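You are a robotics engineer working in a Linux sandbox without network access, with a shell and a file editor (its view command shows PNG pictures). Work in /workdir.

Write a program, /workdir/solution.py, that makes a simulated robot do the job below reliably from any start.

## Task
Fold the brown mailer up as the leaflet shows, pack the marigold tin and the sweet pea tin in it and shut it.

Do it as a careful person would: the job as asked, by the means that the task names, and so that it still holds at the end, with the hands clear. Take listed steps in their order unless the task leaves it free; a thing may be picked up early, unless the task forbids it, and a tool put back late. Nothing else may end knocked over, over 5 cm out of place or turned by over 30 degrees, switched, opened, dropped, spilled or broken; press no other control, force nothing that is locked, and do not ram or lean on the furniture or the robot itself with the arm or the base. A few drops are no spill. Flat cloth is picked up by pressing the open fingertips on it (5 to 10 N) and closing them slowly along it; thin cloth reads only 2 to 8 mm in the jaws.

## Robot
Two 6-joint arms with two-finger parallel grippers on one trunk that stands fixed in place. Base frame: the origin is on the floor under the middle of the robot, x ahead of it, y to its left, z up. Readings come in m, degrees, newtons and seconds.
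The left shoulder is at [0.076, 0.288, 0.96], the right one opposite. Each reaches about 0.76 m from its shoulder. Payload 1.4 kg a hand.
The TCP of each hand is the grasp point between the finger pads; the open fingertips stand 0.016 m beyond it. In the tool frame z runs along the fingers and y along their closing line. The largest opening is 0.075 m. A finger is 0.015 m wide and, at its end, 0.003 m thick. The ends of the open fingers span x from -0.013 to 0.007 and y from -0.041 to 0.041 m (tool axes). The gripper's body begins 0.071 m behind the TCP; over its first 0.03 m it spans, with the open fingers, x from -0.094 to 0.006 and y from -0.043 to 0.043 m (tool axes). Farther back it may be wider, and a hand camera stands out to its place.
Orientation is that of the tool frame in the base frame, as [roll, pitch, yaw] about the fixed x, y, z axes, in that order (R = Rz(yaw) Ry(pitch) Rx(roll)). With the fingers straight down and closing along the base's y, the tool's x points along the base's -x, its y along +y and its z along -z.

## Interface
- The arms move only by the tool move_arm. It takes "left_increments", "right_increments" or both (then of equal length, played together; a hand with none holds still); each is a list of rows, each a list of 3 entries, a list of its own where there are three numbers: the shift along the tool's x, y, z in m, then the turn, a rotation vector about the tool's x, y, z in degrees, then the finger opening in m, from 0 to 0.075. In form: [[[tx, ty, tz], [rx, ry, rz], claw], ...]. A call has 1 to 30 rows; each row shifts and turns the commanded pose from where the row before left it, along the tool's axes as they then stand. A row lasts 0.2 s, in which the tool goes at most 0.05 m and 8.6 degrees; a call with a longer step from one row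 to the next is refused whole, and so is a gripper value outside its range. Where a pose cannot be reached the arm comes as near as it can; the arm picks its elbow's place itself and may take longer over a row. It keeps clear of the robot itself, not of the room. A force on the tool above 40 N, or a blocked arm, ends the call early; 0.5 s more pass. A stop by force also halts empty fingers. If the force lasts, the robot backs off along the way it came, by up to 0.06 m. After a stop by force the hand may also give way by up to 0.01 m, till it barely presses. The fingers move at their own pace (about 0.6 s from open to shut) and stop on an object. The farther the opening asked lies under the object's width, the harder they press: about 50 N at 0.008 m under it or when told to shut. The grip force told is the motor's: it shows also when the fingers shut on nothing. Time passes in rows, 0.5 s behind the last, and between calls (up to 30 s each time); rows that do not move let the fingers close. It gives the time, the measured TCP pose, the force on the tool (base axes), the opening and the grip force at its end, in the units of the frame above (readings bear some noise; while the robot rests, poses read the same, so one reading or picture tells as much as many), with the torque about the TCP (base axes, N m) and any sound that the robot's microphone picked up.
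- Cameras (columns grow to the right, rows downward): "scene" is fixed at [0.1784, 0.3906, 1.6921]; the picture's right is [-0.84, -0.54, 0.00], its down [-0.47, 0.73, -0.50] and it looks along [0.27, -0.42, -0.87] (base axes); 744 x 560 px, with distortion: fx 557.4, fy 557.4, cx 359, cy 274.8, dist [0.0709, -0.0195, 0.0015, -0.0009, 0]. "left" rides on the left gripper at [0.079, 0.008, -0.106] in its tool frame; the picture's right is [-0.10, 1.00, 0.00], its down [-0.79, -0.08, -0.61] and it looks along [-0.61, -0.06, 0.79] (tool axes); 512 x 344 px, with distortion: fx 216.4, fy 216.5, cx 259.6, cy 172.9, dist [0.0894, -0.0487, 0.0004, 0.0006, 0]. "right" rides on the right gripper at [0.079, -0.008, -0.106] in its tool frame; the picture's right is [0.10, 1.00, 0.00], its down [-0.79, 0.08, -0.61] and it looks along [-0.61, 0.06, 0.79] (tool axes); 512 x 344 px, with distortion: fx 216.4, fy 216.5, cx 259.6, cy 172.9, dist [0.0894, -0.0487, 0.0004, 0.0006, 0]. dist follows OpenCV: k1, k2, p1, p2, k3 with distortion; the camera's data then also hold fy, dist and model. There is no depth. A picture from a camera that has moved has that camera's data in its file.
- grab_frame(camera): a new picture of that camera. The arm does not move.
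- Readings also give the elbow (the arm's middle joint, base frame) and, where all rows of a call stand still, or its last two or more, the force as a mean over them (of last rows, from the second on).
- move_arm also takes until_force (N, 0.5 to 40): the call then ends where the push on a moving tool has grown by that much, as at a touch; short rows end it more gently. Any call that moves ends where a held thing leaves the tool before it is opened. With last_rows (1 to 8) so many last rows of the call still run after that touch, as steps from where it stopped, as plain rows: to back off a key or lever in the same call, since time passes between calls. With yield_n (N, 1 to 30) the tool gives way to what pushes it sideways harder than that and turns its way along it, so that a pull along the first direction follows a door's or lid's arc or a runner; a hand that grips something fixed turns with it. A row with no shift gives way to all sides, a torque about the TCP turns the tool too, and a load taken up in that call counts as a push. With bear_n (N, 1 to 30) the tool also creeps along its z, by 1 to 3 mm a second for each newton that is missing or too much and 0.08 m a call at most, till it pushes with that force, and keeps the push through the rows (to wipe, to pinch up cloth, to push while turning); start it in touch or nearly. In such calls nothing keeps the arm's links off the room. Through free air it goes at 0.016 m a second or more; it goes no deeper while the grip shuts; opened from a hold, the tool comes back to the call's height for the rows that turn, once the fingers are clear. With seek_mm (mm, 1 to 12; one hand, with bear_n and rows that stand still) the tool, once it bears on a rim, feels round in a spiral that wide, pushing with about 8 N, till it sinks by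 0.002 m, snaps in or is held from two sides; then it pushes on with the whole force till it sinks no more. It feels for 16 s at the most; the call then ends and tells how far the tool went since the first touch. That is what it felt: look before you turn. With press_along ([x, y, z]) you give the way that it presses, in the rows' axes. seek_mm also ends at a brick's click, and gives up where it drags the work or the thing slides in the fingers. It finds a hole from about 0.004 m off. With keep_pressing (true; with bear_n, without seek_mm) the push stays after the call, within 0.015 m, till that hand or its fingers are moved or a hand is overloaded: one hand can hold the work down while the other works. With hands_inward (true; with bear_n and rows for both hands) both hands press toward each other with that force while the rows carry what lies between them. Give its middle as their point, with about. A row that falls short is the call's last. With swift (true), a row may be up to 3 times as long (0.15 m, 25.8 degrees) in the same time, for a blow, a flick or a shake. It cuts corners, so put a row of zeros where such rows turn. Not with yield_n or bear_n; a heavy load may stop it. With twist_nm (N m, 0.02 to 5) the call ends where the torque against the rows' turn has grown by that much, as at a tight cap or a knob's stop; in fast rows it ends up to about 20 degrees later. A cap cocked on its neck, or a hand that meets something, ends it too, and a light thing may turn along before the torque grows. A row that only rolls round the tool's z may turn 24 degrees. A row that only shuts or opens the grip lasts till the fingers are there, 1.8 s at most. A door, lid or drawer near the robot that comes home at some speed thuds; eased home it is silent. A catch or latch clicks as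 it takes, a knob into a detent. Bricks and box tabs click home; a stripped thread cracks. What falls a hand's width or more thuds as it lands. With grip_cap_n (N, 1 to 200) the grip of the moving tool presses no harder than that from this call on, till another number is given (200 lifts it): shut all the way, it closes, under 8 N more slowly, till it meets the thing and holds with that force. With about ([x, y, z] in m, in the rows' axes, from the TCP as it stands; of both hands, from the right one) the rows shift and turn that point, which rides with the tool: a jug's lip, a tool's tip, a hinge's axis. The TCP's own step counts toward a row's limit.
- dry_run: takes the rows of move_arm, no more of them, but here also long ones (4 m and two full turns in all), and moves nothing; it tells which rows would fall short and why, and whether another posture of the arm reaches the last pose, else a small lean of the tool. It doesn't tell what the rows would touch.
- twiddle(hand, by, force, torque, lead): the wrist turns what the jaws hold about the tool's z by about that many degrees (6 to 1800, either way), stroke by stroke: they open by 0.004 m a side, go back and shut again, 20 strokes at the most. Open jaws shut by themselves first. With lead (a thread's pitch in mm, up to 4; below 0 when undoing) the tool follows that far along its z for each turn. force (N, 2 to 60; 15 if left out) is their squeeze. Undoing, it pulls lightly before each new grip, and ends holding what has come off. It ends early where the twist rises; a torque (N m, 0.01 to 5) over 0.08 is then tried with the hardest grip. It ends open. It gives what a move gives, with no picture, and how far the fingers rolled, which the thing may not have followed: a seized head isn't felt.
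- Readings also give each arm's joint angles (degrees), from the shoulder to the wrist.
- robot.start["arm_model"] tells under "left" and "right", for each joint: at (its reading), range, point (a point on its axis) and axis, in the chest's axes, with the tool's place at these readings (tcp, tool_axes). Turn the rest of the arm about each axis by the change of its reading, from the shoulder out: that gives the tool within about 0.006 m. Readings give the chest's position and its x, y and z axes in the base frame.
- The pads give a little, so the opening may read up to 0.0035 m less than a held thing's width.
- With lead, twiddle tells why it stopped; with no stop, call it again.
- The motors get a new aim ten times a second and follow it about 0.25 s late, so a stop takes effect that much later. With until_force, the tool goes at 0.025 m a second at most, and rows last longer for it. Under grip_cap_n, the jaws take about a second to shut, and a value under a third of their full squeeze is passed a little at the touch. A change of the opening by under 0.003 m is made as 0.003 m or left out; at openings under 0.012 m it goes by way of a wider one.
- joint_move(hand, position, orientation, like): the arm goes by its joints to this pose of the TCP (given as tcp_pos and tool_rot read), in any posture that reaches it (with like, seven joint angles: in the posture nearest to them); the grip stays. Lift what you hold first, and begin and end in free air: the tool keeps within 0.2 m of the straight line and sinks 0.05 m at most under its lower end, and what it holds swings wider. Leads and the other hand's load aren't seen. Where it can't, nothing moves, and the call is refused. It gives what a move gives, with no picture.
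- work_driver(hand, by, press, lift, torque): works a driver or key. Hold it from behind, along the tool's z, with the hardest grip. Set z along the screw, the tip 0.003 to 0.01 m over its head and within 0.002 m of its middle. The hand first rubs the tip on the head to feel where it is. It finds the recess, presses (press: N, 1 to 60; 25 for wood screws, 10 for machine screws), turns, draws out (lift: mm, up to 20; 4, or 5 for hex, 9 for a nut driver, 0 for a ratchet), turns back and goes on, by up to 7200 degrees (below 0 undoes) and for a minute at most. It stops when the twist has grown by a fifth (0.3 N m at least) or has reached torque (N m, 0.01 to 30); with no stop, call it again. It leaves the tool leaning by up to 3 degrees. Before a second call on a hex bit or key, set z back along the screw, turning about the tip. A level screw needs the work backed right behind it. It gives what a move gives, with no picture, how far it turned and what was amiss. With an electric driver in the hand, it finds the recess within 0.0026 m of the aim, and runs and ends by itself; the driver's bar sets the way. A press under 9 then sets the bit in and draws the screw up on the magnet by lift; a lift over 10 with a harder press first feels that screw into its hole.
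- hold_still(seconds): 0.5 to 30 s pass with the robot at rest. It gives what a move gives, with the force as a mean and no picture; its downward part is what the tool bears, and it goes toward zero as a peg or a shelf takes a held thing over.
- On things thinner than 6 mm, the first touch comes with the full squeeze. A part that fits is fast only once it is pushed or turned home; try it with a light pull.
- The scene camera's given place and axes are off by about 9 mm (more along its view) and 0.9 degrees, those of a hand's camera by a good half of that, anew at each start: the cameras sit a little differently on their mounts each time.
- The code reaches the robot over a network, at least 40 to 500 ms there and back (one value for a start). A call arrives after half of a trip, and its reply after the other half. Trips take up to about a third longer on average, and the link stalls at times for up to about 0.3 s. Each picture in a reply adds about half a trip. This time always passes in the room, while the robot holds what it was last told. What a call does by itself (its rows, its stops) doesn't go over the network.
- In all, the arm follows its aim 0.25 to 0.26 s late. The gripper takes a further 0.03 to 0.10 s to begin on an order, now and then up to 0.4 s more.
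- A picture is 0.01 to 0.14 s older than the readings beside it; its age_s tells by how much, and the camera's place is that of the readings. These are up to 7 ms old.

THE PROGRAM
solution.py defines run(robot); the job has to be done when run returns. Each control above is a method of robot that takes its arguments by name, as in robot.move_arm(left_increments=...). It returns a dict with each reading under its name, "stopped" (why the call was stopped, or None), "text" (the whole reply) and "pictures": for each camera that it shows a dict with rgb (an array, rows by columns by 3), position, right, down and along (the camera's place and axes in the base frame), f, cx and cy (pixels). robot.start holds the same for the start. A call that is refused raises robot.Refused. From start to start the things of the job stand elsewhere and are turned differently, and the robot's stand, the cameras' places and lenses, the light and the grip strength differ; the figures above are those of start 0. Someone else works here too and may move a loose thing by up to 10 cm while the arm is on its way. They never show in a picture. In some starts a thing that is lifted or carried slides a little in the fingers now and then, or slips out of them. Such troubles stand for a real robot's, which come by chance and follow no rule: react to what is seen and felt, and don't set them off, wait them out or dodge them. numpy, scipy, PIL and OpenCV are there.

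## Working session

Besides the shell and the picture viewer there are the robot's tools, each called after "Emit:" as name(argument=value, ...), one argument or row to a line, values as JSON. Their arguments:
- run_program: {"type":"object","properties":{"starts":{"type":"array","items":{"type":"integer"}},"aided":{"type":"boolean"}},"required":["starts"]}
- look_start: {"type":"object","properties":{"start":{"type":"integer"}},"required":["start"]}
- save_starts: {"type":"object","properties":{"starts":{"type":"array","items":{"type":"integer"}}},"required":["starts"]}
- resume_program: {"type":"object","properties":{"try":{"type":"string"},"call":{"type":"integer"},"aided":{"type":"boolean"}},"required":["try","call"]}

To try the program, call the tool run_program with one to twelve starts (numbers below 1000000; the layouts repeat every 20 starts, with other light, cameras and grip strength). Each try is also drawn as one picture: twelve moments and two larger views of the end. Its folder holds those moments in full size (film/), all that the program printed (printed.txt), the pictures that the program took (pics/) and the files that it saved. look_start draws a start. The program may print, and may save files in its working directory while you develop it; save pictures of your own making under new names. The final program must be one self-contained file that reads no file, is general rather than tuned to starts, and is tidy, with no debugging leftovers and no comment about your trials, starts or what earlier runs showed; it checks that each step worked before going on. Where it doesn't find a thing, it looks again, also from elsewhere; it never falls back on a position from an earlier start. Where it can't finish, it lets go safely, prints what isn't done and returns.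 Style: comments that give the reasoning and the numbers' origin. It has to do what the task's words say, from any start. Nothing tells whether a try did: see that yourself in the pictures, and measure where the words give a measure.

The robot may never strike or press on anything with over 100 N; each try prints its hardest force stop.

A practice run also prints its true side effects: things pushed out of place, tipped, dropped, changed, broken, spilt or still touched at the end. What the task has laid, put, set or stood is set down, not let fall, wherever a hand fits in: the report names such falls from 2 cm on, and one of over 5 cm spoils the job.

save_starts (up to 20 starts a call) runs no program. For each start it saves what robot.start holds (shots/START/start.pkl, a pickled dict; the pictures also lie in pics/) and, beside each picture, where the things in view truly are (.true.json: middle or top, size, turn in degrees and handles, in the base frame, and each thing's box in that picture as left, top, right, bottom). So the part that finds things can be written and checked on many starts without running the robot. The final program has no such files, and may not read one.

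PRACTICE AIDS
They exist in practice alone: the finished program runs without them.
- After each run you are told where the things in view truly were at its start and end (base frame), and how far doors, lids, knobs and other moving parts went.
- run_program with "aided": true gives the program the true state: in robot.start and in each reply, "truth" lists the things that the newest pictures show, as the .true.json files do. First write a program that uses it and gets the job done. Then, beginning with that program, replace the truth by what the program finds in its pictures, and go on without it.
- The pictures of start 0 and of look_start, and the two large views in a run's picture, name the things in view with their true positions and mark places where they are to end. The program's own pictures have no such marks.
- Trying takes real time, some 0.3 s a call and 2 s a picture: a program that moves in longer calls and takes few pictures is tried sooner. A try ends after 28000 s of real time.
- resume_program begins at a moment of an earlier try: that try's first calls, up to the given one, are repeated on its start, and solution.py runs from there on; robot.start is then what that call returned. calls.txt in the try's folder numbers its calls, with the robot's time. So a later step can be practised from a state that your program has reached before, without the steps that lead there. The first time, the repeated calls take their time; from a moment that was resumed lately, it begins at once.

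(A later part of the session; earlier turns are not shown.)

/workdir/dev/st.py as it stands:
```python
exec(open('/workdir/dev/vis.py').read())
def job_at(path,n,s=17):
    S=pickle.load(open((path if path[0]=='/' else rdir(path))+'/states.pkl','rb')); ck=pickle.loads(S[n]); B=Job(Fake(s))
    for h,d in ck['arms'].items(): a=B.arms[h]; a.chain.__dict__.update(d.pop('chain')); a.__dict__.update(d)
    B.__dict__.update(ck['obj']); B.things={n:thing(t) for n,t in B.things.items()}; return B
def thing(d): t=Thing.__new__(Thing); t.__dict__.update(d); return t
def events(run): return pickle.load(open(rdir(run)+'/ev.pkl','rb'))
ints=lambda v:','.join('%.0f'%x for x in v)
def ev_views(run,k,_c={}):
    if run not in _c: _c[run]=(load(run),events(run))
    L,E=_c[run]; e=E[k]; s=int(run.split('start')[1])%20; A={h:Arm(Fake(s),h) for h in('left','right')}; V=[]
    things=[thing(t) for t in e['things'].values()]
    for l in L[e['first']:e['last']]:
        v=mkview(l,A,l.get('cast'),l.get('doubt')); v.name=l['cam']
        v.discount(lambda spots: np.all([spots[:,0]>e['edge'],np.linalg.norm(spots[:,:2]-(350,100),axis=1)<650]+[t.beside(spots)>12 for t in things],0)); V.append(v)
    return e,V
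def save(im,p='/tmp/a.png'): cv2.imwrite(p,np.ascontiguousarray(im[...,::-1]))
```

```bash
cd /workdir; ls src; wc -l src/*.py | tail -30; sed -n 270,345p src/g_strokes.py
```

```text
a_geom.py
a_hand.py
b_arm.py
c_model.py
d_cam.py
d_fit.py
e_flat.py
e_state.py
e_things.py
f_plan.py
g_strokes.py
h_bench.py
i_steps.py
l_watch.py
l_xsurvey.py
m_mover.py
n_job.py
o_run.py
pre.py
t1.py
t2.py
x_dev.py
y_ck.py
z1.py
zpre2.txt
zpre3.txt
zwhy.txt
   103 src/a_geom.py
    90 src/a_hand.py
   323 src/b_arm.py
   113 src/c_model.py
    77 src/d_cam.py
   179 src/d_fit.py
    50 src/e_flat.py
    60 src/e_state.py
    86 src/e_things.py
   210 src/f_plan.py
   366 src/g_strokes.py
   172 src/h_bench.py
    94 src/i_steps.py
   101 src/l_watch.py
   170 src/l_xsurvey.py
   159 src/m_mover.py
   189 src/n_job.py
   150 src/o_run.py
    16 src/pre.py
    13 src/t1.py
    19 src/t2.py
    43 src/x_dev.py
     2 src/y_ck.py
    95 src/z1.py
  2880 total

def tin_grasp(lean):
    """The pads' middles, 6 mm behind the tips, lie on the tin's axis."""
    R = jaws(Y, 0, lean)
    return grasp(R, 6 * R[:, 2] * [1, 1, 0])


def all_round(G, cost=0, pitch=10):
    return [(pose(0 * Z, turn(Z, way)) @ G, cost) for way in range(0, 360, pitch)]


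def pick_stroke(tin, box, grasps):
    return tin_stroke(apply(inverse(box), tin.place[:3, 3] + (tin.height - TIN_HEIGHT) * Z), grasps, 75, 50)


def tuck_key(lid, tuck, spare=6, off=0, **more):
    """The front finger on the tuck's outer face, or `off` it; the hand so tilted that the other is `spare` over the lid."""
    folds, gap, radius = dict(back=90, lid=lid, tuck=tuck), 40, 33
    point, way = on_panel("tuck", folds, 0, 209.8 + radius, 1 + off)
    swing = tilted(FRONT, np.degrees(np.arcsin((radius * sin(tuck) + spare) / gap)) + lid - 90)
    push = (off == 0) * np.clip(0.045 * (tuck - 55), 0, 2.6)
    # Past a right angle that push tends to open the lid, which the other finger, 55 mm from the hinge, has to make up for.
    down = (tuck > 90) * max(45 - push * (radius + 104.4 * cos(tuck)), 0) / 55
    return Key(point + swing @ BACK * gap / 2, swing, gap, push * way + down * on_panel("lid", folds, 0, 0)[1], folds, **more)


def lower_stroke(angles):
    """Folds the lid half down, so that it springs back to about 25 degrees and leaves room for a hand behind it."""
    def key(lid, tuck, off=0, **more):
        point = on_panel("tuck", dict(back=90, lid=lid, tuck=tuck), 0, 209.8 + 34, FINGER + off)[0]
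        return Key(point, tilted(FRONT, 0.3 * (lid + tuck) - 14), angles=dict(lid=lid, tuck=tuck), **more)

    lid, tuck = angles["lid"], angles["tuck"]
    return Stroke(leanings(FRONT, range(-40, 41, 10), 0.1), above=[key(lid, tuck, 40, touching=False)],
                  near=[key(lid, tuck, 12, touching=False)], draw=[key(*row) for row in blend([(lid, tuck), (58, tuck + 12)], 10)],
                  away=[key(a, tuck, off) for a, off in ((50, 2), (38, 2), (25, 4), (25, 45))])


def lid_stroke(angles):
    """The front one of two open fingers bends the tuck in while the other keeps the lid from rising. Once the tuck
    is inside, the front finger rises over the wall and lets it go, and the finger on top presses the lid home.

    At first the lid has to give way faster than the tuck, or the fingertip would slip toward the crease. The tuck's
    edge clears the front wall from a bend of 102 degrees on; 130 is aimed at, as each mm of play costs two.
    """
    def on_top(lid, tilt, gap, down, off=0, **more):
        folds, swing = dict(back=90, lid=lid, tuck=min(180 - lid, 105)), tilted(FRONT, tilt)
        return Key(on_panel("lid", folds, 0, 160, off)[0] + swing @ FRONT * gap / 2, swing, gap, -down * Z, folds, **more)

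    lid, tuck = angles["lid"], angles["tuck"]
    low = min(lid + 22, 53)
    draw = blend([(lid, tuck, 6), (low, tuck + 13, 5), (low + 2, max(tuck + 20, 85), 3), (low + 3, 130, 1), (72, 130, 1)], 4)
    return Stroke(leanings(FRONT, range(-40, 41, 10), 0.1), above=[tuck_key(lid, tuck, off=40, touching=False)],
                  near=[tuck_key(lid, tuck, off=12, touching=False)], draw=[tuck_key(*row) for row in draw],
                  press=[on_top(72, 12, 46, 1.5), on_top(72, 3, 66, 1.5), on_top(82, 1, 66, 3), on_top(91, 0, 66, 6)],
                  away=[on_top(90, 0, 66, 0, off, touching=off < 50) for off in (0, 10, 60)])


def stop_stroke():
    """Shut fingertips stand against the back wall, so that the box cannot slide away from a push on the tuck."""
    key = lambda off, height, **more: Key(vec(0, 54.3 + off, height), **more)
    clear = [key(15, 35, touching=False), key(30, 70, touching=False)]
    return Stroke(pointings(range(11, 67, 11)), above=clear[1:], near=clear[:1], press=[key(1.5, 38)], away=clear)


def carry_stroke(way, grasps, point, swing=np.eye(3)):
    """The jaws take standing card by its faces, and slide the box along `way`, its poses in its present frame."""
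    key = lambda height, moved=np.eye(4), gap=CARD, **more: Key(point + height * swing[:, 2], swing, gap, moved=moved, **more)
    return Stroke(grasps, above=[key(55, gap=40, touching=False)], near=[key(0, gap=40)], shut=[key(0)],
                  slide=[key(3, T) for T in way[:-1]] + [key(0, way[-1])],
                  away=[key(height, way[-1], gap=30, touching=height == 0) for height in (0, 55)])


def wall_carry(way, sides):
    """By the front wall, or by a finished side wall. With a way that goes nowhere the jaws just hold the box."""
    grasps = leanings(FRONT, range(-50, 51, 10), 0.1, [(u, -54, 0) for u in (-45, -25, 25, 45)])
```

```bash
cd /workdir; grep -n "def \|^class " src/n_job.py; cat /tmp/ds.py
```

```text
1:class Folder(Mover):
4:    def __init__(self, robot):
9:    def listening(self, side, arm):
18:    def prise(self, name, grip):
33:    def wedge(self, grip):
38:    def overfold(self, grip, beyond):
44:    def raise_wall(self, grip):
58:    def fold_ear(self, grip):
63:    def square_wall(self, grip):
68:    def raise_flap(self, grip):
74:    def roll_flap(self, side, grip):
92:    def press_home(self, side, grip):
99:    def fold_wing(self, grip):
107:    def bend_tuck(self, grip):
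114:    def packing(self, name, angles):
119:    def reach_for(self, name, put):
136:    def set_down(self, grip):
145:    def holds_tin(self, arm):
150:    def pack(self, name, put):
177:    def lower_lid(self, grip):
182:    def shut_lid(self, grip):
exec(open('/workdir/dev/st.py').read())
for d in sorted(glob.glob('/workdir/runs/089_*')+glob.glob('/workdir/runs/090_*')):
    run=d.split('/')[-1]; M=movs(run); E=events(run); s=int(run.split('start')[1])%20; S=pickle.load(open(d+'/states.pkl','rb'))
    for k,e in enumerate(E):
        if e['task']=='shut the lid' and e['kind']=='inspect' and e['guesses'] and E[k-1]['kind']=='aim':
            w,hd=E[k-1],E[k-2]; B=job_at(run,max(n for n in S if n<=w['n']),s); mv=[m for m in M if w['n']<m['n']<=e['n'] and m['name']=='move_arm']; h=mv[0]['hand'][0]; a=B.arms[h]; p=a.partner
            box=w['seen'] if w.get('seen') is not None else w['got'][0]; tb=w['true'][0]; own=[m for m in mv if m['hand']==[h]]; A=w['true'][1]; G=w['got'][1]; o=[]
            dr=[m for m in own if np.linalg.norm(np.array(m['r'][h+'_tcp_pos'])-own[0]['r'][h+'_tcp_pos'])>.03]
            for m in dr[:2]:
                a.read(m['r']); p.read(m['r']); T=inverse(box)@a.pose(); f=apply(T,(0,a.gap/2,16+a.extra)),apply(T,(0,-a.gap/2,16+a.extra)); f=min(f,key=lambda x:x[1])
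                o.append('%s F%s g%.0f'%(ints(f[1:]),ints((box[:3,:3].T@a.force)[1:]),a.gap))
            st=apply(inverse(tb)@p.pose(),(0,0,16+p.extra))
            mvd=placement(inverse(tb)@e['true'][0])
            print(run[-2:],h[0],'yaw%.0f'%placement(box)[2],'l%.0f(%.0f) t%.0f(%.0f)'%(A['lid'],w['angles']['lid'],A['tuck'],w['angles']['tuck']),'seen',ints(apply(inverse(tb)@box,(0,-30,110))-(0,-30,110)),'|'.join(o),'stop',ints(st[1:]),'moved',ints(mvd),'=> l%.0f t%.0f'%(e['true'][1]['lid'],e['true'][1]['tuck']))
st=lid_stroke(dict(lid=22,tuck=49))
for key in st.runs['draw'][::3]+st.runs['draw'][-1:]+st.runs['press']: print(ints(apply(key.frame,(0,-key.gap/2,0))[1:]),ints(key.force[1:]),{k:round(v) for k,v in key.angles.items() if k!='back'},end='; ')
```

```bash
cd /workdir; cat src/n_job.py; cat src/o_run.py
```

```text
class Folder(Mover):
    """How each stroke is played."""

    def __init__(self, robot):
        super().__init__(robot)
        self.clicked = set()        # the sides whose tabs have been heard to go home

    @contextmanager
    def listening(self, side, arm):
        """Notes a click, however the moves end; gives a function that tells whether there has been one yet."""
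        before = arm.clicks
        try:
            yield lambda: arm.clicks > before
        finally:
            if arm.clicks > before:
                self.clicked.add(side)

    def prise(self, name, grip):
        """As the jaws close, the inner tip draws the card against the outer one, and then sticks and slips by turns.
        The roll has to begin while it sticks, and before it has got far onto the flap, which it would hold down."""
        grip.play("near", step=20, free=True)
        grip.arm.settle()
        grip.play("land", step=3)
        tilt = 3
        for notches in range(6, -2, -1):
            grip.play([prise_key(name, notches, max(0, (notches - 5) * NOTCH), tilt, press=22)], step=3)
            tilt += np.clip(0.2 * (grip.arm.grip - 7), -0.6, 0.6)       # at about 7 N, both tips bear alike
            if notches <= 1 and grip.arm.grip >= 8:
                break
        grip.play(prise_roll(name, notches), swing=5.5)
        grip.play("away", step=8)

    def wedge(self, grip):
        grip.play("near", step=15, free=True)
        grip.arm.settle()
        grip.play("under", step=3)

    def overfold(self, grip, beyond):
        grip.play("over")
        grip.insist("over", beyond)
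        grip.play("back")
        grip.play("away", step=12)

    def raise_wall(self, grip):
        """The fingertip may catch at the lid's crease, and from there would fold the lid instead.
        It takes up to 8 N toward the wall's foot to get it past, and a sway helps."""
        self.wedge(grip)
        grip.play("rise")
        key = grip.stroke.runs["rise"][-1]
        down = unit(np.cross(key.force, X * key.force[1]))
        for more in (3, 6, 9):
            if grip.lag(key)[2] < -7:
                grip.play([key.varied(u * X, more * down) for u in (12, -12, 0)])
        if grip.lag(key)[2] < -14:
            raise Trouble("the fingertip does not slide down the wall")
        self.overfold(grip, 4)      # under 7 N the arm bends by about that much, which its readings do not show

    def fold_ear(self, grip):
        grip.play("near", step=15, free=True)
        grip.arm.settle()
        self.overfold(grip, 3)

    def square_wall(self, grip):
        grip.take_hold()
        grip.play("right")
        grip.let_go()

    def raise_flap(self, grip):
        self.wedge(grip)
        grip.play("rise")
        grip.play("back")
        grip.play("away", step=12)

    def roll_flap(self, side, grip):
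        """It is the pads' friction that drags the tabs home. Where a light squeeze gives too little, a harder one follows."""
        grip.play("near", step=15, free=True)
        grip.play("over")
        grip.play("down", step=4)
        with self.listening(side, grip.arm) as clicked:
            for squeeze in (4, 10, 16):
                grip.play("shut")
                grip.pinch("shut", squeeze)
                for key in grip.stroke.runs["home"]:
                    if not clicked():
                        grip.play([key.varied(0 * Z, -1.2 * squeeze * Z)])      # two pads, at a friction of about 0.6
                grip.play(grip.stroke.runs["away"][:1])
                grip.loosen()
                if clicked():
                    break
            grip.play("away", step=10)

    def press_home(self, side, grip):
        grip.play("near", step=15, free=True)
        grip.arm.settle()
        with self.listening(side, grip.arm):
            grip.play("press", step=3)
            grip.let_go()

    def fold_wing(self, grip):
        grip.play("near", step=15, free=True)
        grip.arm.settle()
        grip.play("sweep")
        grip.play("shut")
        grip.pinch("shut", 50)
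        grip.let_go()

    def bend_tuck(self, grip):
        grip.play("near", step=15, free=True)
        grip.pinch("shut", 15)
        grip.play("bend", step=10, swing=7)
        grip.play("back", step=10, swing=7)
        grip.let_go()

    def packing(self, name, angles):
        """The step that puts a tin down: at one end of the box, or well beside the tin that is already there."""
        u = next((-np.sign(u) * np.clip(68 - abs(u), 36, 47) for u, _, _ in self.packed.values()), 72 * TINS.index(name) - 36)
        return Packing(angles, name, (u, -3), self)

    def reach_for(self, name, put):
        """Brings the open hand over a tin, and follows it if the hand's camera shows it elsewhere."""
        step = self.packing(name, self.angles)
        grip = lambda G: Grip(self, put.arm, pick_stroke(self.things[name], self.box, [(G, 0)]), G)
        for _ in range(3):
            G = step.pick(put, self.box, self)[1]
            if G is None:
                raise Trouble(f"the {name} is out of reach")
            grip(G).come()
            before = self.things.pop(name).place[:3, 3]
            now = self.note_tin(name, self.look(put.arm.hand), before[:2], 120)
            if now is None or name in self.packed:
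                break
            if np.linalg.norm(now - before) < 12:
                return grip(G)
        raise Trouble(f"the {name} is not where it was")

    def set_down(self, grip):
        grip.play("near", step=10)
        grip.arm.settle()
        grip.play("down", step=3)
        if not self.holds_tin(grip.arm):
            raise Trouble("the tin has slipped out")
        grip.arm.load = np.zeros((0, 3))
        grip.let_go()

    def holds_tin(self, arm):
        """Jaws that a tin has left take a second to show it."""
        arm.read(self.robot.hold_still(seconds=1))
        return 2 * TIN_RADIUS - 12 < arm.gap < 2 * TIN_RADIUS + 5

    def pack(self, name, put):
        arm, pick = put.arm, self.reach_for(name, put)
        pick.play("near", step=15, free=True)
        arm.settle()
        pick.play("down")
        pick.pinch("down", 25)
        tin = self.things.pop(name)
        if not self.holds_tin(arm):
            pick.let_go()
            raise Trouble(f"the {name} was missed")
        arm.load = apply(inverse(arm.pose()) @ tin.place, ring(TIN_RADIUS, tin.height - TIN_HEIGHT))
        try:
            pick.play([pick.stroke.runs["down"][-1].varied(15 * Z)])
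            put.pinching = True
            put.come()
            self.aim_at_box(put)
            self.set_down(put)
        except Trouble:
            if len(arm.load) and self.holds_tin(arm):
                pick.come()
                self.set_down(pick)
            elif len(arm.load):
                arm.load, self.dropped[name] = np.zeros((0, 3)), arm.pose()[:2, 3]
            raise
        self.packed[name] = put.stroke.keys[0].frame[:3, 3]     # as felt, unless the picture tells otherwise
        self.note_tin(name, self.look(arm.hand), self.box[:2, 3], 120)

    def lower_lid(self, grip):
        grip.play("near", step=15, free=True)
        grip.play("draw")
        grip.play("away")

    def shut_lid(self, grip):
        grip.play("near", step=15, free=True)
        grip.arm.settle()
        grip.play("draw", step=5)
        grip.play("press", step=4)
        grip.play("away", step=12)


# `done` is asked with the degrees that a fold may fall short by; `guesses` are the folds after a success and after usual failures;
# `before` are the folds at its beginning if all goes as expected.
Task = namedtuple("Task", "name done step work guesses before")
SIDES = ("left", "right")
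ATTEMPTS = 8


class Job(Folder):
    """Always does the first thing that the pictures show to be still undone."""

    def __init__(self, robot):
        super().__init__(robot)
        self.tasks, self.passed, self.latest = [], set(), None
        self.list_tasks()

    def add(self, name, done, step, work, *guesses):
        before = {name: angle for task in self.tasks for guess in task.guesses[:1] for name, angle in guess.items()}
        self.tasks.append(Task(name, done, step, work, guesses, before))

    def past(self, *limits):
        """A test for any one of some folds, or of sums of folds, being past its angle."""
        return lambda ease: any(sum(self.angles.get(name, 0) for name in names) > angle - ease for *names, angle in limits)

    def closing(self):
        return bool(self.tried["lower the lid"])

    def till_closing(self, limit):
        """Wings and tuck are squeezed and hidden as the lid comes down, and are no longer judged then."""
        return lambda ease: self.closing() or self.past(limit)(ease)

    def list_tasks(self):
        """In the leaflet's order, after the four free edges have been prised off the table."""
        for name, *roots in (("left inner", "left outer"), ("right inner", "right outer"), ("front", "front"), ("tuck", "back", "lid")):
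            self.add(f"prise the {name} flap", self.past((name, 9), (*roots, 25)), partial(prise_step, name),
                     partial(self.prise, name), {name: 12})
        ears = lambda wall: {f"{side} {wall} ear": -38 for side in SIDES}
        wings = {f"{side} wing": 0 for side in SIDES}
        self.add("straighten the lid", lambda ease: self.angles.get("back", 0) > 55 or self.angles.get("lid", 0) < 35,
                 straighten_step, self.bend_tuck, {"back": 26, "lid": -3, "tuck": 3})
        self.add("raise the back wall", self.past(("back", 83), ("left back ear", 15)), partial(wall_step, "back"), self.raise_wall,
                 {"back": 92, "lid": -7, "tuck": 10, **wings, **ears("back")}, {"back": 16, "lid": 90, "tuck": -10})
        self.add("lean the lid back", lambda ease: self.angles.get("lid", 0) < 8 + ease or self.closing(),
                 lean_step, self.bend_tuck, {"lid": -7})
        self.add("raise the front wall", self.past(("front", 83), ("left front ear", 15)), partial(wall_step, "front"), self.raise_wall,
                 {"front": 95, **ears("front")})
        for side, wall in product(SIDES, ("back", "front")):
            name = f"{side} {wall} ear"
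            self.add(f"fold the {name} in", self.past((name, 79), (f"{side} outer", 25)), partial(ear_step, name),
                     self.fold_ear, {name: 85})
        for wall in ("back", "front"):
            self.add(f"square the {wall} wall", lambda ease, wall=wall: self.square(wall), partial(square_step, wall),
                     self.square_wall, {wall: 89})
        for side in SIDES:      # an outer wall only stays up once its inner wall has latched
            self.add(f"raise the {side} flap", self.past((f"{side} outer", 30), (f"{side} top", f"{side} inner", HOOKED + 8)),
                     partial(flap_step, side), self.raise_flap, side_angles(side, 48, 10, 15))
            self.add(f"roll the {side} flap in", partial(self.rolled, side), partial(roll_step, side),
                     partial(self.roll_flap, side), side_angles(side, 90, 90, 90), side_angles(side, 55, 42, 62))
            self.add(f"press the {side} side home", partial(self.home, side), partial(home_step, side),
                     partial(self.press_home, side), side_angles(side, 90, 90, 90))
        for side in SIDES:
            self.add(f"fold the {side} wing", self.till_closing((f"{side} wing", 92)), partial(wing_step, side),
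                     self.fold_wing, {f"{side} wing": 97, "lid": -5})
        self.add("bend the tuck", self.till_closing(("tuck", 42)), tuck_step, self.bend_tuck, {"lid": -23, "tuck": 49})
        for name in TINS:
            self.add(f"pack the {name}", lambda ease, name=name: name in self.packed, partial(self.packing, name),
                     partial(self.pack, name))
        self.add("lower the lid", lambda ease: self.closing() and self.past(("lid", 15))(ease),
                 lower_step, self.lower_lid, {"lid": 26, "tuck": 50})
        self.add("shut the lid", lambda ease: self.closing() and self.past(("lid", 84))(ease), lid_step, self.shut_lid,
                 {"lid": 90, "tuck": 90, "left wing": 92, "right wing": 92}, {"lid": 50, "tuck": 60})

    def undone(self):
        """Each attempt makes a task 1 degree easier. Folds are seen to about 2 degrees, so one that has passed gets 4 more."""
        return [task for task in self.tasks if not task.done(len(self.tried[task.name]) + 4 * (task.name in self.passed))]

    def attempt(self, task, later):
        self.latest = task.name
        try:
            grip, holder = self.arrange(task, later)
        finally:
            self.tried[task.name].append(placement(self.box))
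        self.begin(grip, holder)
        self.guesses = list(task.guesses)
        task.work(grip)
        if holder:
            holder.let_go()

    def square(self, wall):
        """A side flap only rolls over the ears and latches if their wall stands at 86 degrees or more. Then it holds it."""
        return self.angles.get(wall, 0) > 86.5 - len(self.tried[f"square the {wall} wall"]) or any(map(self.stands, SIDES))

    def stands(self, side):
        return upright(side, self.angles) or side in self.clicked and self.angles.get(f"{side} outer", 0) > 80

    def home(self, side, ease):
        """A side is home when its tabs have clicked. Till then it is pressed and rolled by turns, three times over."""
        return f"{side} inner" in self.locked or len(self.tried[f"press the {side} side home"]) >= 3

    def rolled(self, side, ease):
        return self.stands(side) and (self.latest != f"press the {side} side home" or self.home(side, ease))

    def take_stock(self):
        """A side that stands and has clicked is latched. Once both are, they hold front and back square as well."""
        # A hand that holds the box lets go last, unless it bars the other's way.
        for arm in (self.worker, self.worker.partner, self.worker):
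            self.withdraw(arm)
        self.inspect()
        for side in SIDES:
            if self.stands(side) and side in self.clicked:
                both = all(f"{other} inner" in self.locked for other in SIDES if other != side)
                self.locked.update({name: 90 for name in side_angles(side, 90, 90, 90) if both or side in name})
        self.angles.update(self.locked)
        for name in TINS:
            if name not in self.things and name not in self.packed:
                self.seek_tin(name, [self.look("scene")])

    def finish(self):
        self.survey()
        while self.undone():
            task, *later = self.undone()
            self.passed.update(earlier.name for earlier in self.tasks[:self.tasks.index(task)])
            if len(self.tried[task.name]) == ATTEMPTS:
                raise Trouble(f"{ATTEMPTS} attempts to {task.name} have failed")
            try:
                self.attempt(task, later)
            except Trouble as trouble:
                print(f"Could not {task.name}: {trouble}.")
            self.take_stock()

    def stand_clear(self):
        """Lowers what a hand may still hold till it rests, lets go, and takes both hands away."""
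        for arm in self.arms.values():
            if len(arm.load):
                with suppress(Trouble):
                    arm.move(raised(arm.goal(), TABLE - apply(arm.goal(), arm.load)[:, 2].min()), step=5, until_force=15)
                arm.load = np.zeros((0, 3))
                arm.move(arm.pose(), 75)
            self.withdraw(arm)
        for arm in self.arms.values():
            with suppress(Trouble):
                self.park(arm)


def run(robot):
    job = Job(robot)
    try:
        job.finish()
    except (Trouble, robot.Refused) as trouble:
        print(f"Stopped: {trouble}. Not done: {', '.join(task.name for task in job.undone())}.")
    job.stand_clear()
```

```bash
cd /workdir; cat src/h_bench.py; cat src/i_steps.py
```

```text
class Grip:
    """A stroke as one arm plays it, with the grasp that was chosen."""

    def __init__(self, bench, arm, stroke, G):
        self.bench, self.arm, self.stroke = bench, arm, stroke
        self.chosen, self.G, self.pinching = G, G @ pose(-arm.extra * Z), False
        self.seen = None        # where the box is for this hand, once its own camera has told

    @property
    def box(self):
        return self.bench.box if self.seen is None else self.seen

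    def poses(self, keys):
        return [self.box @ key.frame @ self.G for key in keys]

    def forces(self, keys):
        return [self.box[:3, :3] @ key.force for key in keys]

    def stations(self, run):
        return zip(self.poses(self.stroke.runs[run]), self.forces(self.stroke.runs[run]))

    def come(self):
        first = self.stroke.keys[0]
        self.bench.travel(self.arm, self.poses([first])[0], 0 if self.pinching else first.gap)

    def play(self, run, gap=None, step=7, swing=5, **options):
        """Plays a run, given by its name or as keys."""
        keys = self.stroke.runs[run] if isinstance(run, str) else run
        gap = 0 if self.pinching else [key.gap for key in keys] if gap is None else gap
        self.arm.move(self.poses(keys), gap, self.forces(keys), step=step, swing=swing, **options)

    def pinch(self, run, force):
        """Shuts the jaws where a run ends. With a cap on their force they take about a second over it."""
        self.pinching = True
        self.play(self.stroke.runs[run][-1:], grip_cap_n=force)
        self.arm.read(self.arm.robot.hold_still(seconds=0.7))

    def take_hold(self):
        self.play("near", step=20, free=True)
        if "shut" in self.stroke.runs:
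            self.pinch("shut", 20)
        else:
            self.play("press", step=3)

    def loosen(self):
        self.pinching = False
        self.play(self.stroke.runs["away"][:1], grip_cap_n=200)

    def let_go(self):
        self.loosen()
        self.play("away", step=10)

    def lag(self, key):
        """By how much the fingertips read as falling short of a key."""
        return (key.frame - inverse(self.box) @ self.arm.pose() @ inverse(self.G))[:3, 3]

    def insist(self, run, beyond):
        """Pushes on along the force, until the fingertips read as being so far beyond a run's last key."""
        key, more = self.stroke.runs[run][-1], 0
        for _ in range(4):
            lag = beyond + self.lag(key) @ unit(key.force)
            if lag < 1 or more > 14:
                break
            more = min(more + lag, 15)
            self.play([key.varied(more * unit(key.force))], step=4)


class Bench:
    """The two arms and what is known of the table; moves the hands about without knocking anything."""

    def __init__(self, robot):
        self.robot = robot
        self.arms = {hand: Arm(robot, hand) for hand in ("left", "right")}
        self.arms["left"].partner, self.arms["right"].partner = self.arms["right"], self.arms["left"]
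        self.box, self.angles = None, {}
        self.guesses = []       # what else the folds may be, after a step and before it has been looked at
        self.trail = []         # where else the box may be, after a slide or after it has been missed
        self.leeway = 0         # by how much plans may cut into their distance from the card
        self.things, self.edge = {}, 0      # whatever else stands on the table, and the x of its near edge

    def margin(self, boxes, card):
        """How far the card keeps from other things and from the robot, and its floor from the table's edge."""
        nearest = lambda points: (boxes[:, 0, :3] @ points.T).min(1, initial=1e3) + boxes[:, 0, 3]
        return np.min([room_among(self.things.values(), boxes, card), nearest(corners("floor")) - self.edge,
                       nearest(card[card[:, 2] > 50]) - 150, nearest(card.mean(0)[None]) - self.edge - 25], 0)

    def rest_pose(self, arm):
        side = -arm.chain.sense
        return pose(vec(300, 530 * side, TABLE + 215), turn(Z, 20 * side) @ jaws(Y))

    def room_for(self, arm, gap):
        """A function that tells how clear the arm and its load keep of everything at a pose."""
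        other = arm.partner.pose()[None], arm.partner.chain.balls(arm.partner.pose()[None])
        points = np.vstack([arm_points(other[0][0], arm.partner.gap, other[1][0])] +
                           [apply(box, card_points({**self.angles, **guess}))
                            for guess in [{}, *self.guesses] for box in [self.box, *self.trail[:1]] if box is not None])

        def room(T):
            load, balls, things = apply(T, arm.load), arm.chain.balls(T[None]), self.things.values()
            return min(hand_clearance(T, gap, points), apply(T, HAND_CORNERS)[:, 2].min() - TABLE,
                       wrist_clearance(balls[0], points, TABLE), arms_apart((T[None], balls), other),
                       arm_room(things, arm, T[None], gap)[0], cdist(load, points).min(initial=99),
                       *(thing.distance(load).min(initial=99) for thing in things))

        return room

    def exits(self, arm, q):
        """Postures near one, where a detour may begin or end: lifted by the joints, or drawn back along the fingers."""
        lifted = [q + vec(0, -a, b, c, 0, 0) for a in (0, 12, 24, 36) for b, c in ((0, 0), (-15, 15), (15, 0))]
        drawn_back = [arm.joints_for(arm.chain.forward(q + arm.offset) @ pose(-back * Z), q)[0] for back in (55, 100)]
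        return np.clip(lifted + drawn_back, *(arm.chain.limits + [3, -3]).T)

    def travel(self, arm, T, gap=None):
        """Through free air, straight by the joints or by the shortest detour over the table that keeps clear."""
        opening = arm.opening if gap is None else gap
        room, first, last = self.room_for(arm, arm.gap if len(arm.load) else opening), arm.aim, arm.posture(T)
        ends = np.array([arm.goal(), T])
        spare, tight = min(0, arm.slack(ends).min()) - 1, [(end, room(end) - 4) for end in ends]
        rest = arm.posture(self.rest_pose(arm))
        ways = [[first, a, *via, b, last] for a, b, via in product(self.exits(arm, first), self.exits(arm, last), ([], [rest]))]
        ways.sort(key=lambda way: abs(np.diff(way, axis=0) * vec(1, 1, 1, 0.5, 0.5, 0.2)).sum())

        @cache
        def room_along(a, b):
            """Goes in strides shorter than the room at hand, so as not to step over a thin panel.
            Near an end that is tight, what counts instead is by how much the room grows over 100 mm."""
            poses = arm.chain.forward(np.linspace(a, b, int(3 * abs(np.subtract(a, b)).max()) + 2) + arm.offset)
            least, checked, free = 99 * (arm.slack(poses[::-8]).min() > spare), poses[0], 0
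            for P in poses[1:]:
                if least > 4 and stride(checked, P) > free - 6:
                    checked, free = P, room(P)
                    least = min(least, max(free, *(100 * (free - there) / (stride(end, P) + 1) for end, there in tight)))
            return least

        for need, way in product((20, 10, 4), ways):
            legs = [(a, b) for a, b in zip(way, way[1:]) if abs(a - b).max() > 0.01]
            if all(room_along(tuple(a), tuple(b)) > need for a, b in legs):
                # The arm follows a row late, so a row of rest after each leg keeps it from cutting the corner.
                path = [P for a, b in legs for P in arm.between(a, b) + arm.between(b, b)][:-1] + [T]
                path = self.lowered(arm, path, room) if len(arm.load) else path
                arm.move(path, opening, step=18 if len(arm.load) or need < 20 else 45, swing=8, free=True)
                return arm.make_sure()
        raise NoWay(f"there is no free way for the {arm.hand} hand")

    def lowered(self, arm, path, room):
        """A load's path, let down to 2 cm over the table where that is free: should the load slip, it won't fall far."""
        def drop(T):
            if (abs(apply(inverse(self.box), T[:3, 3])[:2]) < corners("floor")[2, :2]).all():
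                return 0
            free = lambda drop: arm.slack(raised(T, -drop)[None])[0] > 0 and room(raised(T, -drop)) > 10
            return max(takewhile(free, np.arange(0, apply(T, arm.load)[:, 2].min() - TABLE - 20, 4)), default=0)

        path = [T for a, b in zip([arm.goal(), *path], path) for T in way_between(a, b, 12, 8)]
        return [*map(raised, path, -minimum_filter1d(np.array([drop(T) for T in path], float), 3)), path[-1]]

    def withdraw(self, arm):
        """Backs a hand out of whatever it was doing, along its fingers or else upward."""
        T, room = arm.pose(), self.room_for(arm, arm.gap)
        if room(T) > 12 and not arm.push.any():
            return
        with suppress(Trouble):
            arm.move(T, min(arm.gap + 12 * (arm.gap > 0.8), 75), grip_cap_n=200)
        ways = [nudge(T, np.r_[75 * unit(way), 0, 0, 0]) for way in (-T[:3, 2], Z - T[:3, 2], Z, Z + X - T[:3, 2])]
        for away in sorted(ways, key=lambda away: arm.slack(away[None])[0] < 0):
            with suppress(Trouble):
                return arm.move(away, step=8)

    def park(self, arm):
        if np.linalg.norm(difference(arm.goal(), self.rest_pose(arm))) > 5:
            self.travel(arm, self.rest_pose(arm))


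def floor_hold(spots):
    return hold_stroke(vec(0, 0, 0), [(u, v, 0) for u, v in spots])


def prise_step(name, angles):
    return Step(angles, prise_stroke(name))


def wall_step(name, angles):
    stroke, clear = (front_stroke(), (5, 18)) if name == "front" else (back_stroke(), (-24, -36))
    return Step(angles, stroke, floor_hold(product((-35, 0, 35), clear)))


def side_hold(side):
    return floor_hold((-side_of(side) * u, v) for u in (20, 45, 65) for v in (-15, 15))


def ear_step(name, angles):
    return Step(angles, ear_stroke(name, angles), side_hold(name))


def square_step(name, angles):
    return Step(angles, square_stroke(name, angles))


def flap_step(side, angles):
    return Step(angles, flap_stroke(side), side_hold(side))


def roll_step(side, angles):
    return Step(angles, roll_stroke(side, angles), side_hold(side))


def home_step(side, angles):
    return Step(angles, home_stroke(side))


def wing_step(side, angles):
    return Step(angles, wing_stroke(side, angles), floor_hold((-side_of(side) * u, v) for u in (0, 25, 50) for v in (-25, 0)))


def straighten_step(angles):
    """For when the lid has folded in place of the back wall. From 24 degrees the other way it springs back to flat."""
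    return Step(angles, tuck_stroke(angles, (58, -24, 8), (48, -8, 5)), floor_hold(product((-35, 0, 35), (-24, -36))))


def lean_step(angles):
    """For when the lid has come to hang over the floor, where it is in the hands' way."""
    back, tuck = min(angles["back"], 90), angles["tuck"]
    return Step(angles, tuck_stroke(angles, (back, -32, tuck), (back, -10, tuck)), floor_hold(product((-45, 0, 45), (-30, -10))))


def tuck_step(angles):
    """The tuck must not go beyond 105 degrees: it is its spring against the front wall that keeps the lid shut.
    The lid is bent back meanwhile, which spares the wrist a wide swing and leaves room for packing."""
    return Step(angles, tuck_stroke(angles, (90, -62, 105), (90, -29, 58)), wall_carry([np.eye(4)], sides=True))


class Packing(Step):
    """Sets a tin down in the box. The hand must lean alike when it picks it up, for the tin to stay level."""

    def __init__(self, angles, name, spot, bench):
        self.angles, self.name, grasps, tin = angles, name, [], bench.things[name]
        self.arm = min(bench.arms.values(), key=lambda arm: np.linalg.norm(arm.chain.points[0] - tin.place[:3, 3]))
        for lean in range(-27, 28, 9):
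            pick = pick_stroke(tin, bench.box, all_round(tin_grasp(lean)))
            merit = merit_of(*pick.reach(self.arm, bench.box[None], self.without_tin(bench), True, pick.keys)).max()
            grasps += all_round(tin_grasp(lean), 12 * (1 - cos(lean)) + np.clip(6 - merit, 0, 30), 15)
        super().__init__(angles, tin_stroke(vec(*spot, CARD), grasps, 60, 66), hands=[self.arm.hand])

    def without_tin(self, bench):
        around = copy(bench)
        around.things = {name: thing for name, thing in bench.things.items() if name not in (self.name, "board")}
        return around

    def pick(self, put, box, bench):
        """The merit and the grasp for taking the tin, given the grip that is to put it down."""
        stroke = pick_stroke(bench.things[self.name], box, all_round(put.chosen)).among(self.angles)
        return stroke.choose(self.arm, box, self.without_tin(bench))

    def plan(self, box, bench, margin=6):
        plan = super().plan(box, bench, margin)
        merit = self.pick(plan[1], box, bench)[0] if plan else NO_GO
        return (min(plan[0], merit + 3), *plan[1:]) if merit > NO_GO / 2 else None


def lower_step(angles):
    return Step(angles, lower_stroke(angles), then=lid_step({**angles, "lid": 26}))


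def lid_step(angles):
    return Step(angles, lid_stroke(angles), stop_stroke())
```

```bash
cd /workdir; time python3 /tmp/ds.py
```

```text
68 l yaw150 l28(29) t48(49) seen -1,-1,1 -41,85 F-1,4 g40|-44,55 F-3,4 g40 stop 59,40 moved 0,1,-0 => l92 t88
69 r yaw-76 l28(30) t47(45) seen -0,-1,-2 -36,80 F3,2 g40|-40,56 F0,-2 g40 stop 58,42 moved 0,1,-0 => l91 t89
71 l yaw150 l25(26) t50(49) seen -1,-1,1 -38,89 F-2,5 g40|-43,56 F-2,3 g40 stop 59,40 moved 0,1,-0 => l92 t88
72 l yaw135 l15(17) t51(50) seen 0,-2,-1 -30,102 F-1,4 g40|-42,56 F3,3 g40 stop 56,44 moved 3,-1,-0 => l91 t88
74 r yaw-72 l27(28) t50(49) seen -0,-2,-0 -39,76 F-2,2 g40|-41,56 F2,0 g40 stop 61,41 moved 0,0,0 => l91 t88
75 l yaw136 l21(22) t50(51) seen -3,-1,1 -36,98 F-3,4 g40|-44,54 F-1,2 g40 stop 57,39 moved 1,1,1 => l92 t88
78 l yaw150 l27(28) t51(50) seen -1,-1,2 -43,79 F-2,6 g40|-44,53 F-2,3 g40 stop 60,38 moved -0,2,-1 => l92 t88
79 r yaw81 l20(19) t41(41) seen -1,-3,-1 -30,98 F1,2 g41|-41,54 F2,3 g41 stop 58,42 moved -1,2,-1 => l91 t88
80 l yaw153 l20(22) t48(48) seen -2,-0,0 -39,94 F-1,2 g40|-44,70 F-3,11 g40 stop 59,38 moved -0,1,-0 => l49 t50
80 l yaw153 l49(50) t50(50) seen 0,1,1 -41,71 F-3,8 g40|-40,54 F-3,3 g40 stop 65,36 moved -0,3,-1 => l92 t88
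81 l yaw165 l28(29) t52(52) seen 0,-1,2 -40,74 F-1,3 g40|-41,54 F-2,3 g40 stop 60,40 moved 1,1,0 => l92 t88
82 l yaw-180 l27(28) t50(49) seen 1,-2,2 -39,73 F-0,2 g40|-40,53 F-2,3 g40 stop 59,39 moved -0,2,-1 => l92 t88
83 l yaw134 l21(22) t51(51) seen -3,-1,2 -42,87 F-3,2 g40|-45,57 F-1,1 g40 stop 62,36 moved -0,4,-1 => l50 t46
83 l yaw133 l50(51) t46(45) seen -2,2,1 -45,55 F-0,2 g40|-45,51 F-1,1 g40 stop 67,36 moved 2,6,0 => l53 t49
83 l yaw133 l53(54) t49(49) seen -2,1,1 -44,55 F-2,2 g40|-64,54 F-2,9 g66 stop 66,36 moved 1,3,1 => l54 t46
83 l yaw134 l54(55) t46(46) seen -4,1,2 -40,55 F-2,2 g40|-61,53 F-1,10 g66 stop 62,37 moved -0,4,0 => l92 t88
84 l yaw165 l27(27) t50(51) seen -1,-1,0 -38,81 F-1,4 g40|-40,55 F-3,3 g40 stop 58,41 moved 1,1,-1 => l91 t88
85 r yaw-77 l29(30) t51(49) seen -1,-1,-1 -35,83 F0,2 g40|-39,59 F1,1 g40 stop 59,43 moved -1,2,-2 => l91 t88
86 r yaw73 l16(17) t47(46) seen -0,-2,-1 -33,104 F1,4 g40|-44,72 F3,5 g40 stop 57,42 moved -1,-0,-0 => l51 t50
86 r yaw73 l51(52) t50(52) seen -0,-0,-1 -40,55 F3,2 g40|-60,50 F1,8 g66 stop 59,40 moved -0,1,-1 => l92 t88
87 l yaw134 l21(23) t50(50) seen 0,0,0 -41,85 F-1,2 g40|-44,71 F-1,8 g40 stop 59,42 moved 1,2,-0 => l49 t49
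87 l yaw133 l49(50) t49(49) seen 1,0,1 -43,70 F-0,8 g40|-64,54 F-1,10 g66 stop 60,38 moved 1,4,0 => l52 t49
87 l yaw134 l52(53) t49(49) seen 0,1,0 -43,52 F0,2 g40|-65,51 F-2,9 g66 stop 60,39 moved 1,4,0 => l92 t88
90 r yaw-75 l28(28) t51(51) seen 2,-0,-1 -32,81 F1,1 g40|-37,58 F-1,0 g40 stop 59,42 moved 0,1,-1 => l91 t88
93 l yaw134 l21(22) t50(50) seen -2,-2,-0 -33,95 F-3,2 g40|-40,53 F0,2 g40 stop 58,42 moved -1,1,-0 => l91 t88
-27,153 -0,-0 {'lid': 28, 'tuck': 52}; -51,120 0,-0 {'lid': 44, 'tuck': 62}; -49,109 1,-1 {'lid': 46, 'tuck': 79}; -38,96 2,-2 {'lid': 46, 'tuck': 108}; -30,82 1,-2 {'lid': 53, 'tuck': 130}; -35,54 2,-1 {'lid': 72, 'tuck': 130}; -35,54 2,-1 {'lid': 72, 'tuck': 130}; -43,61 -0,-2 {'lid': 72, 'tuck': 105}; -64,67 -0,-2 {'lid': 72, 'tuck': 105}; -66,60 -0,-3 {'lid': 82, 'tuck': 98}; -67,53 -0,-6 {'lid': 91, 'tuck': 89}; 
real	0m1.411s
user	0m1.483s
sys	0m0.111s
```

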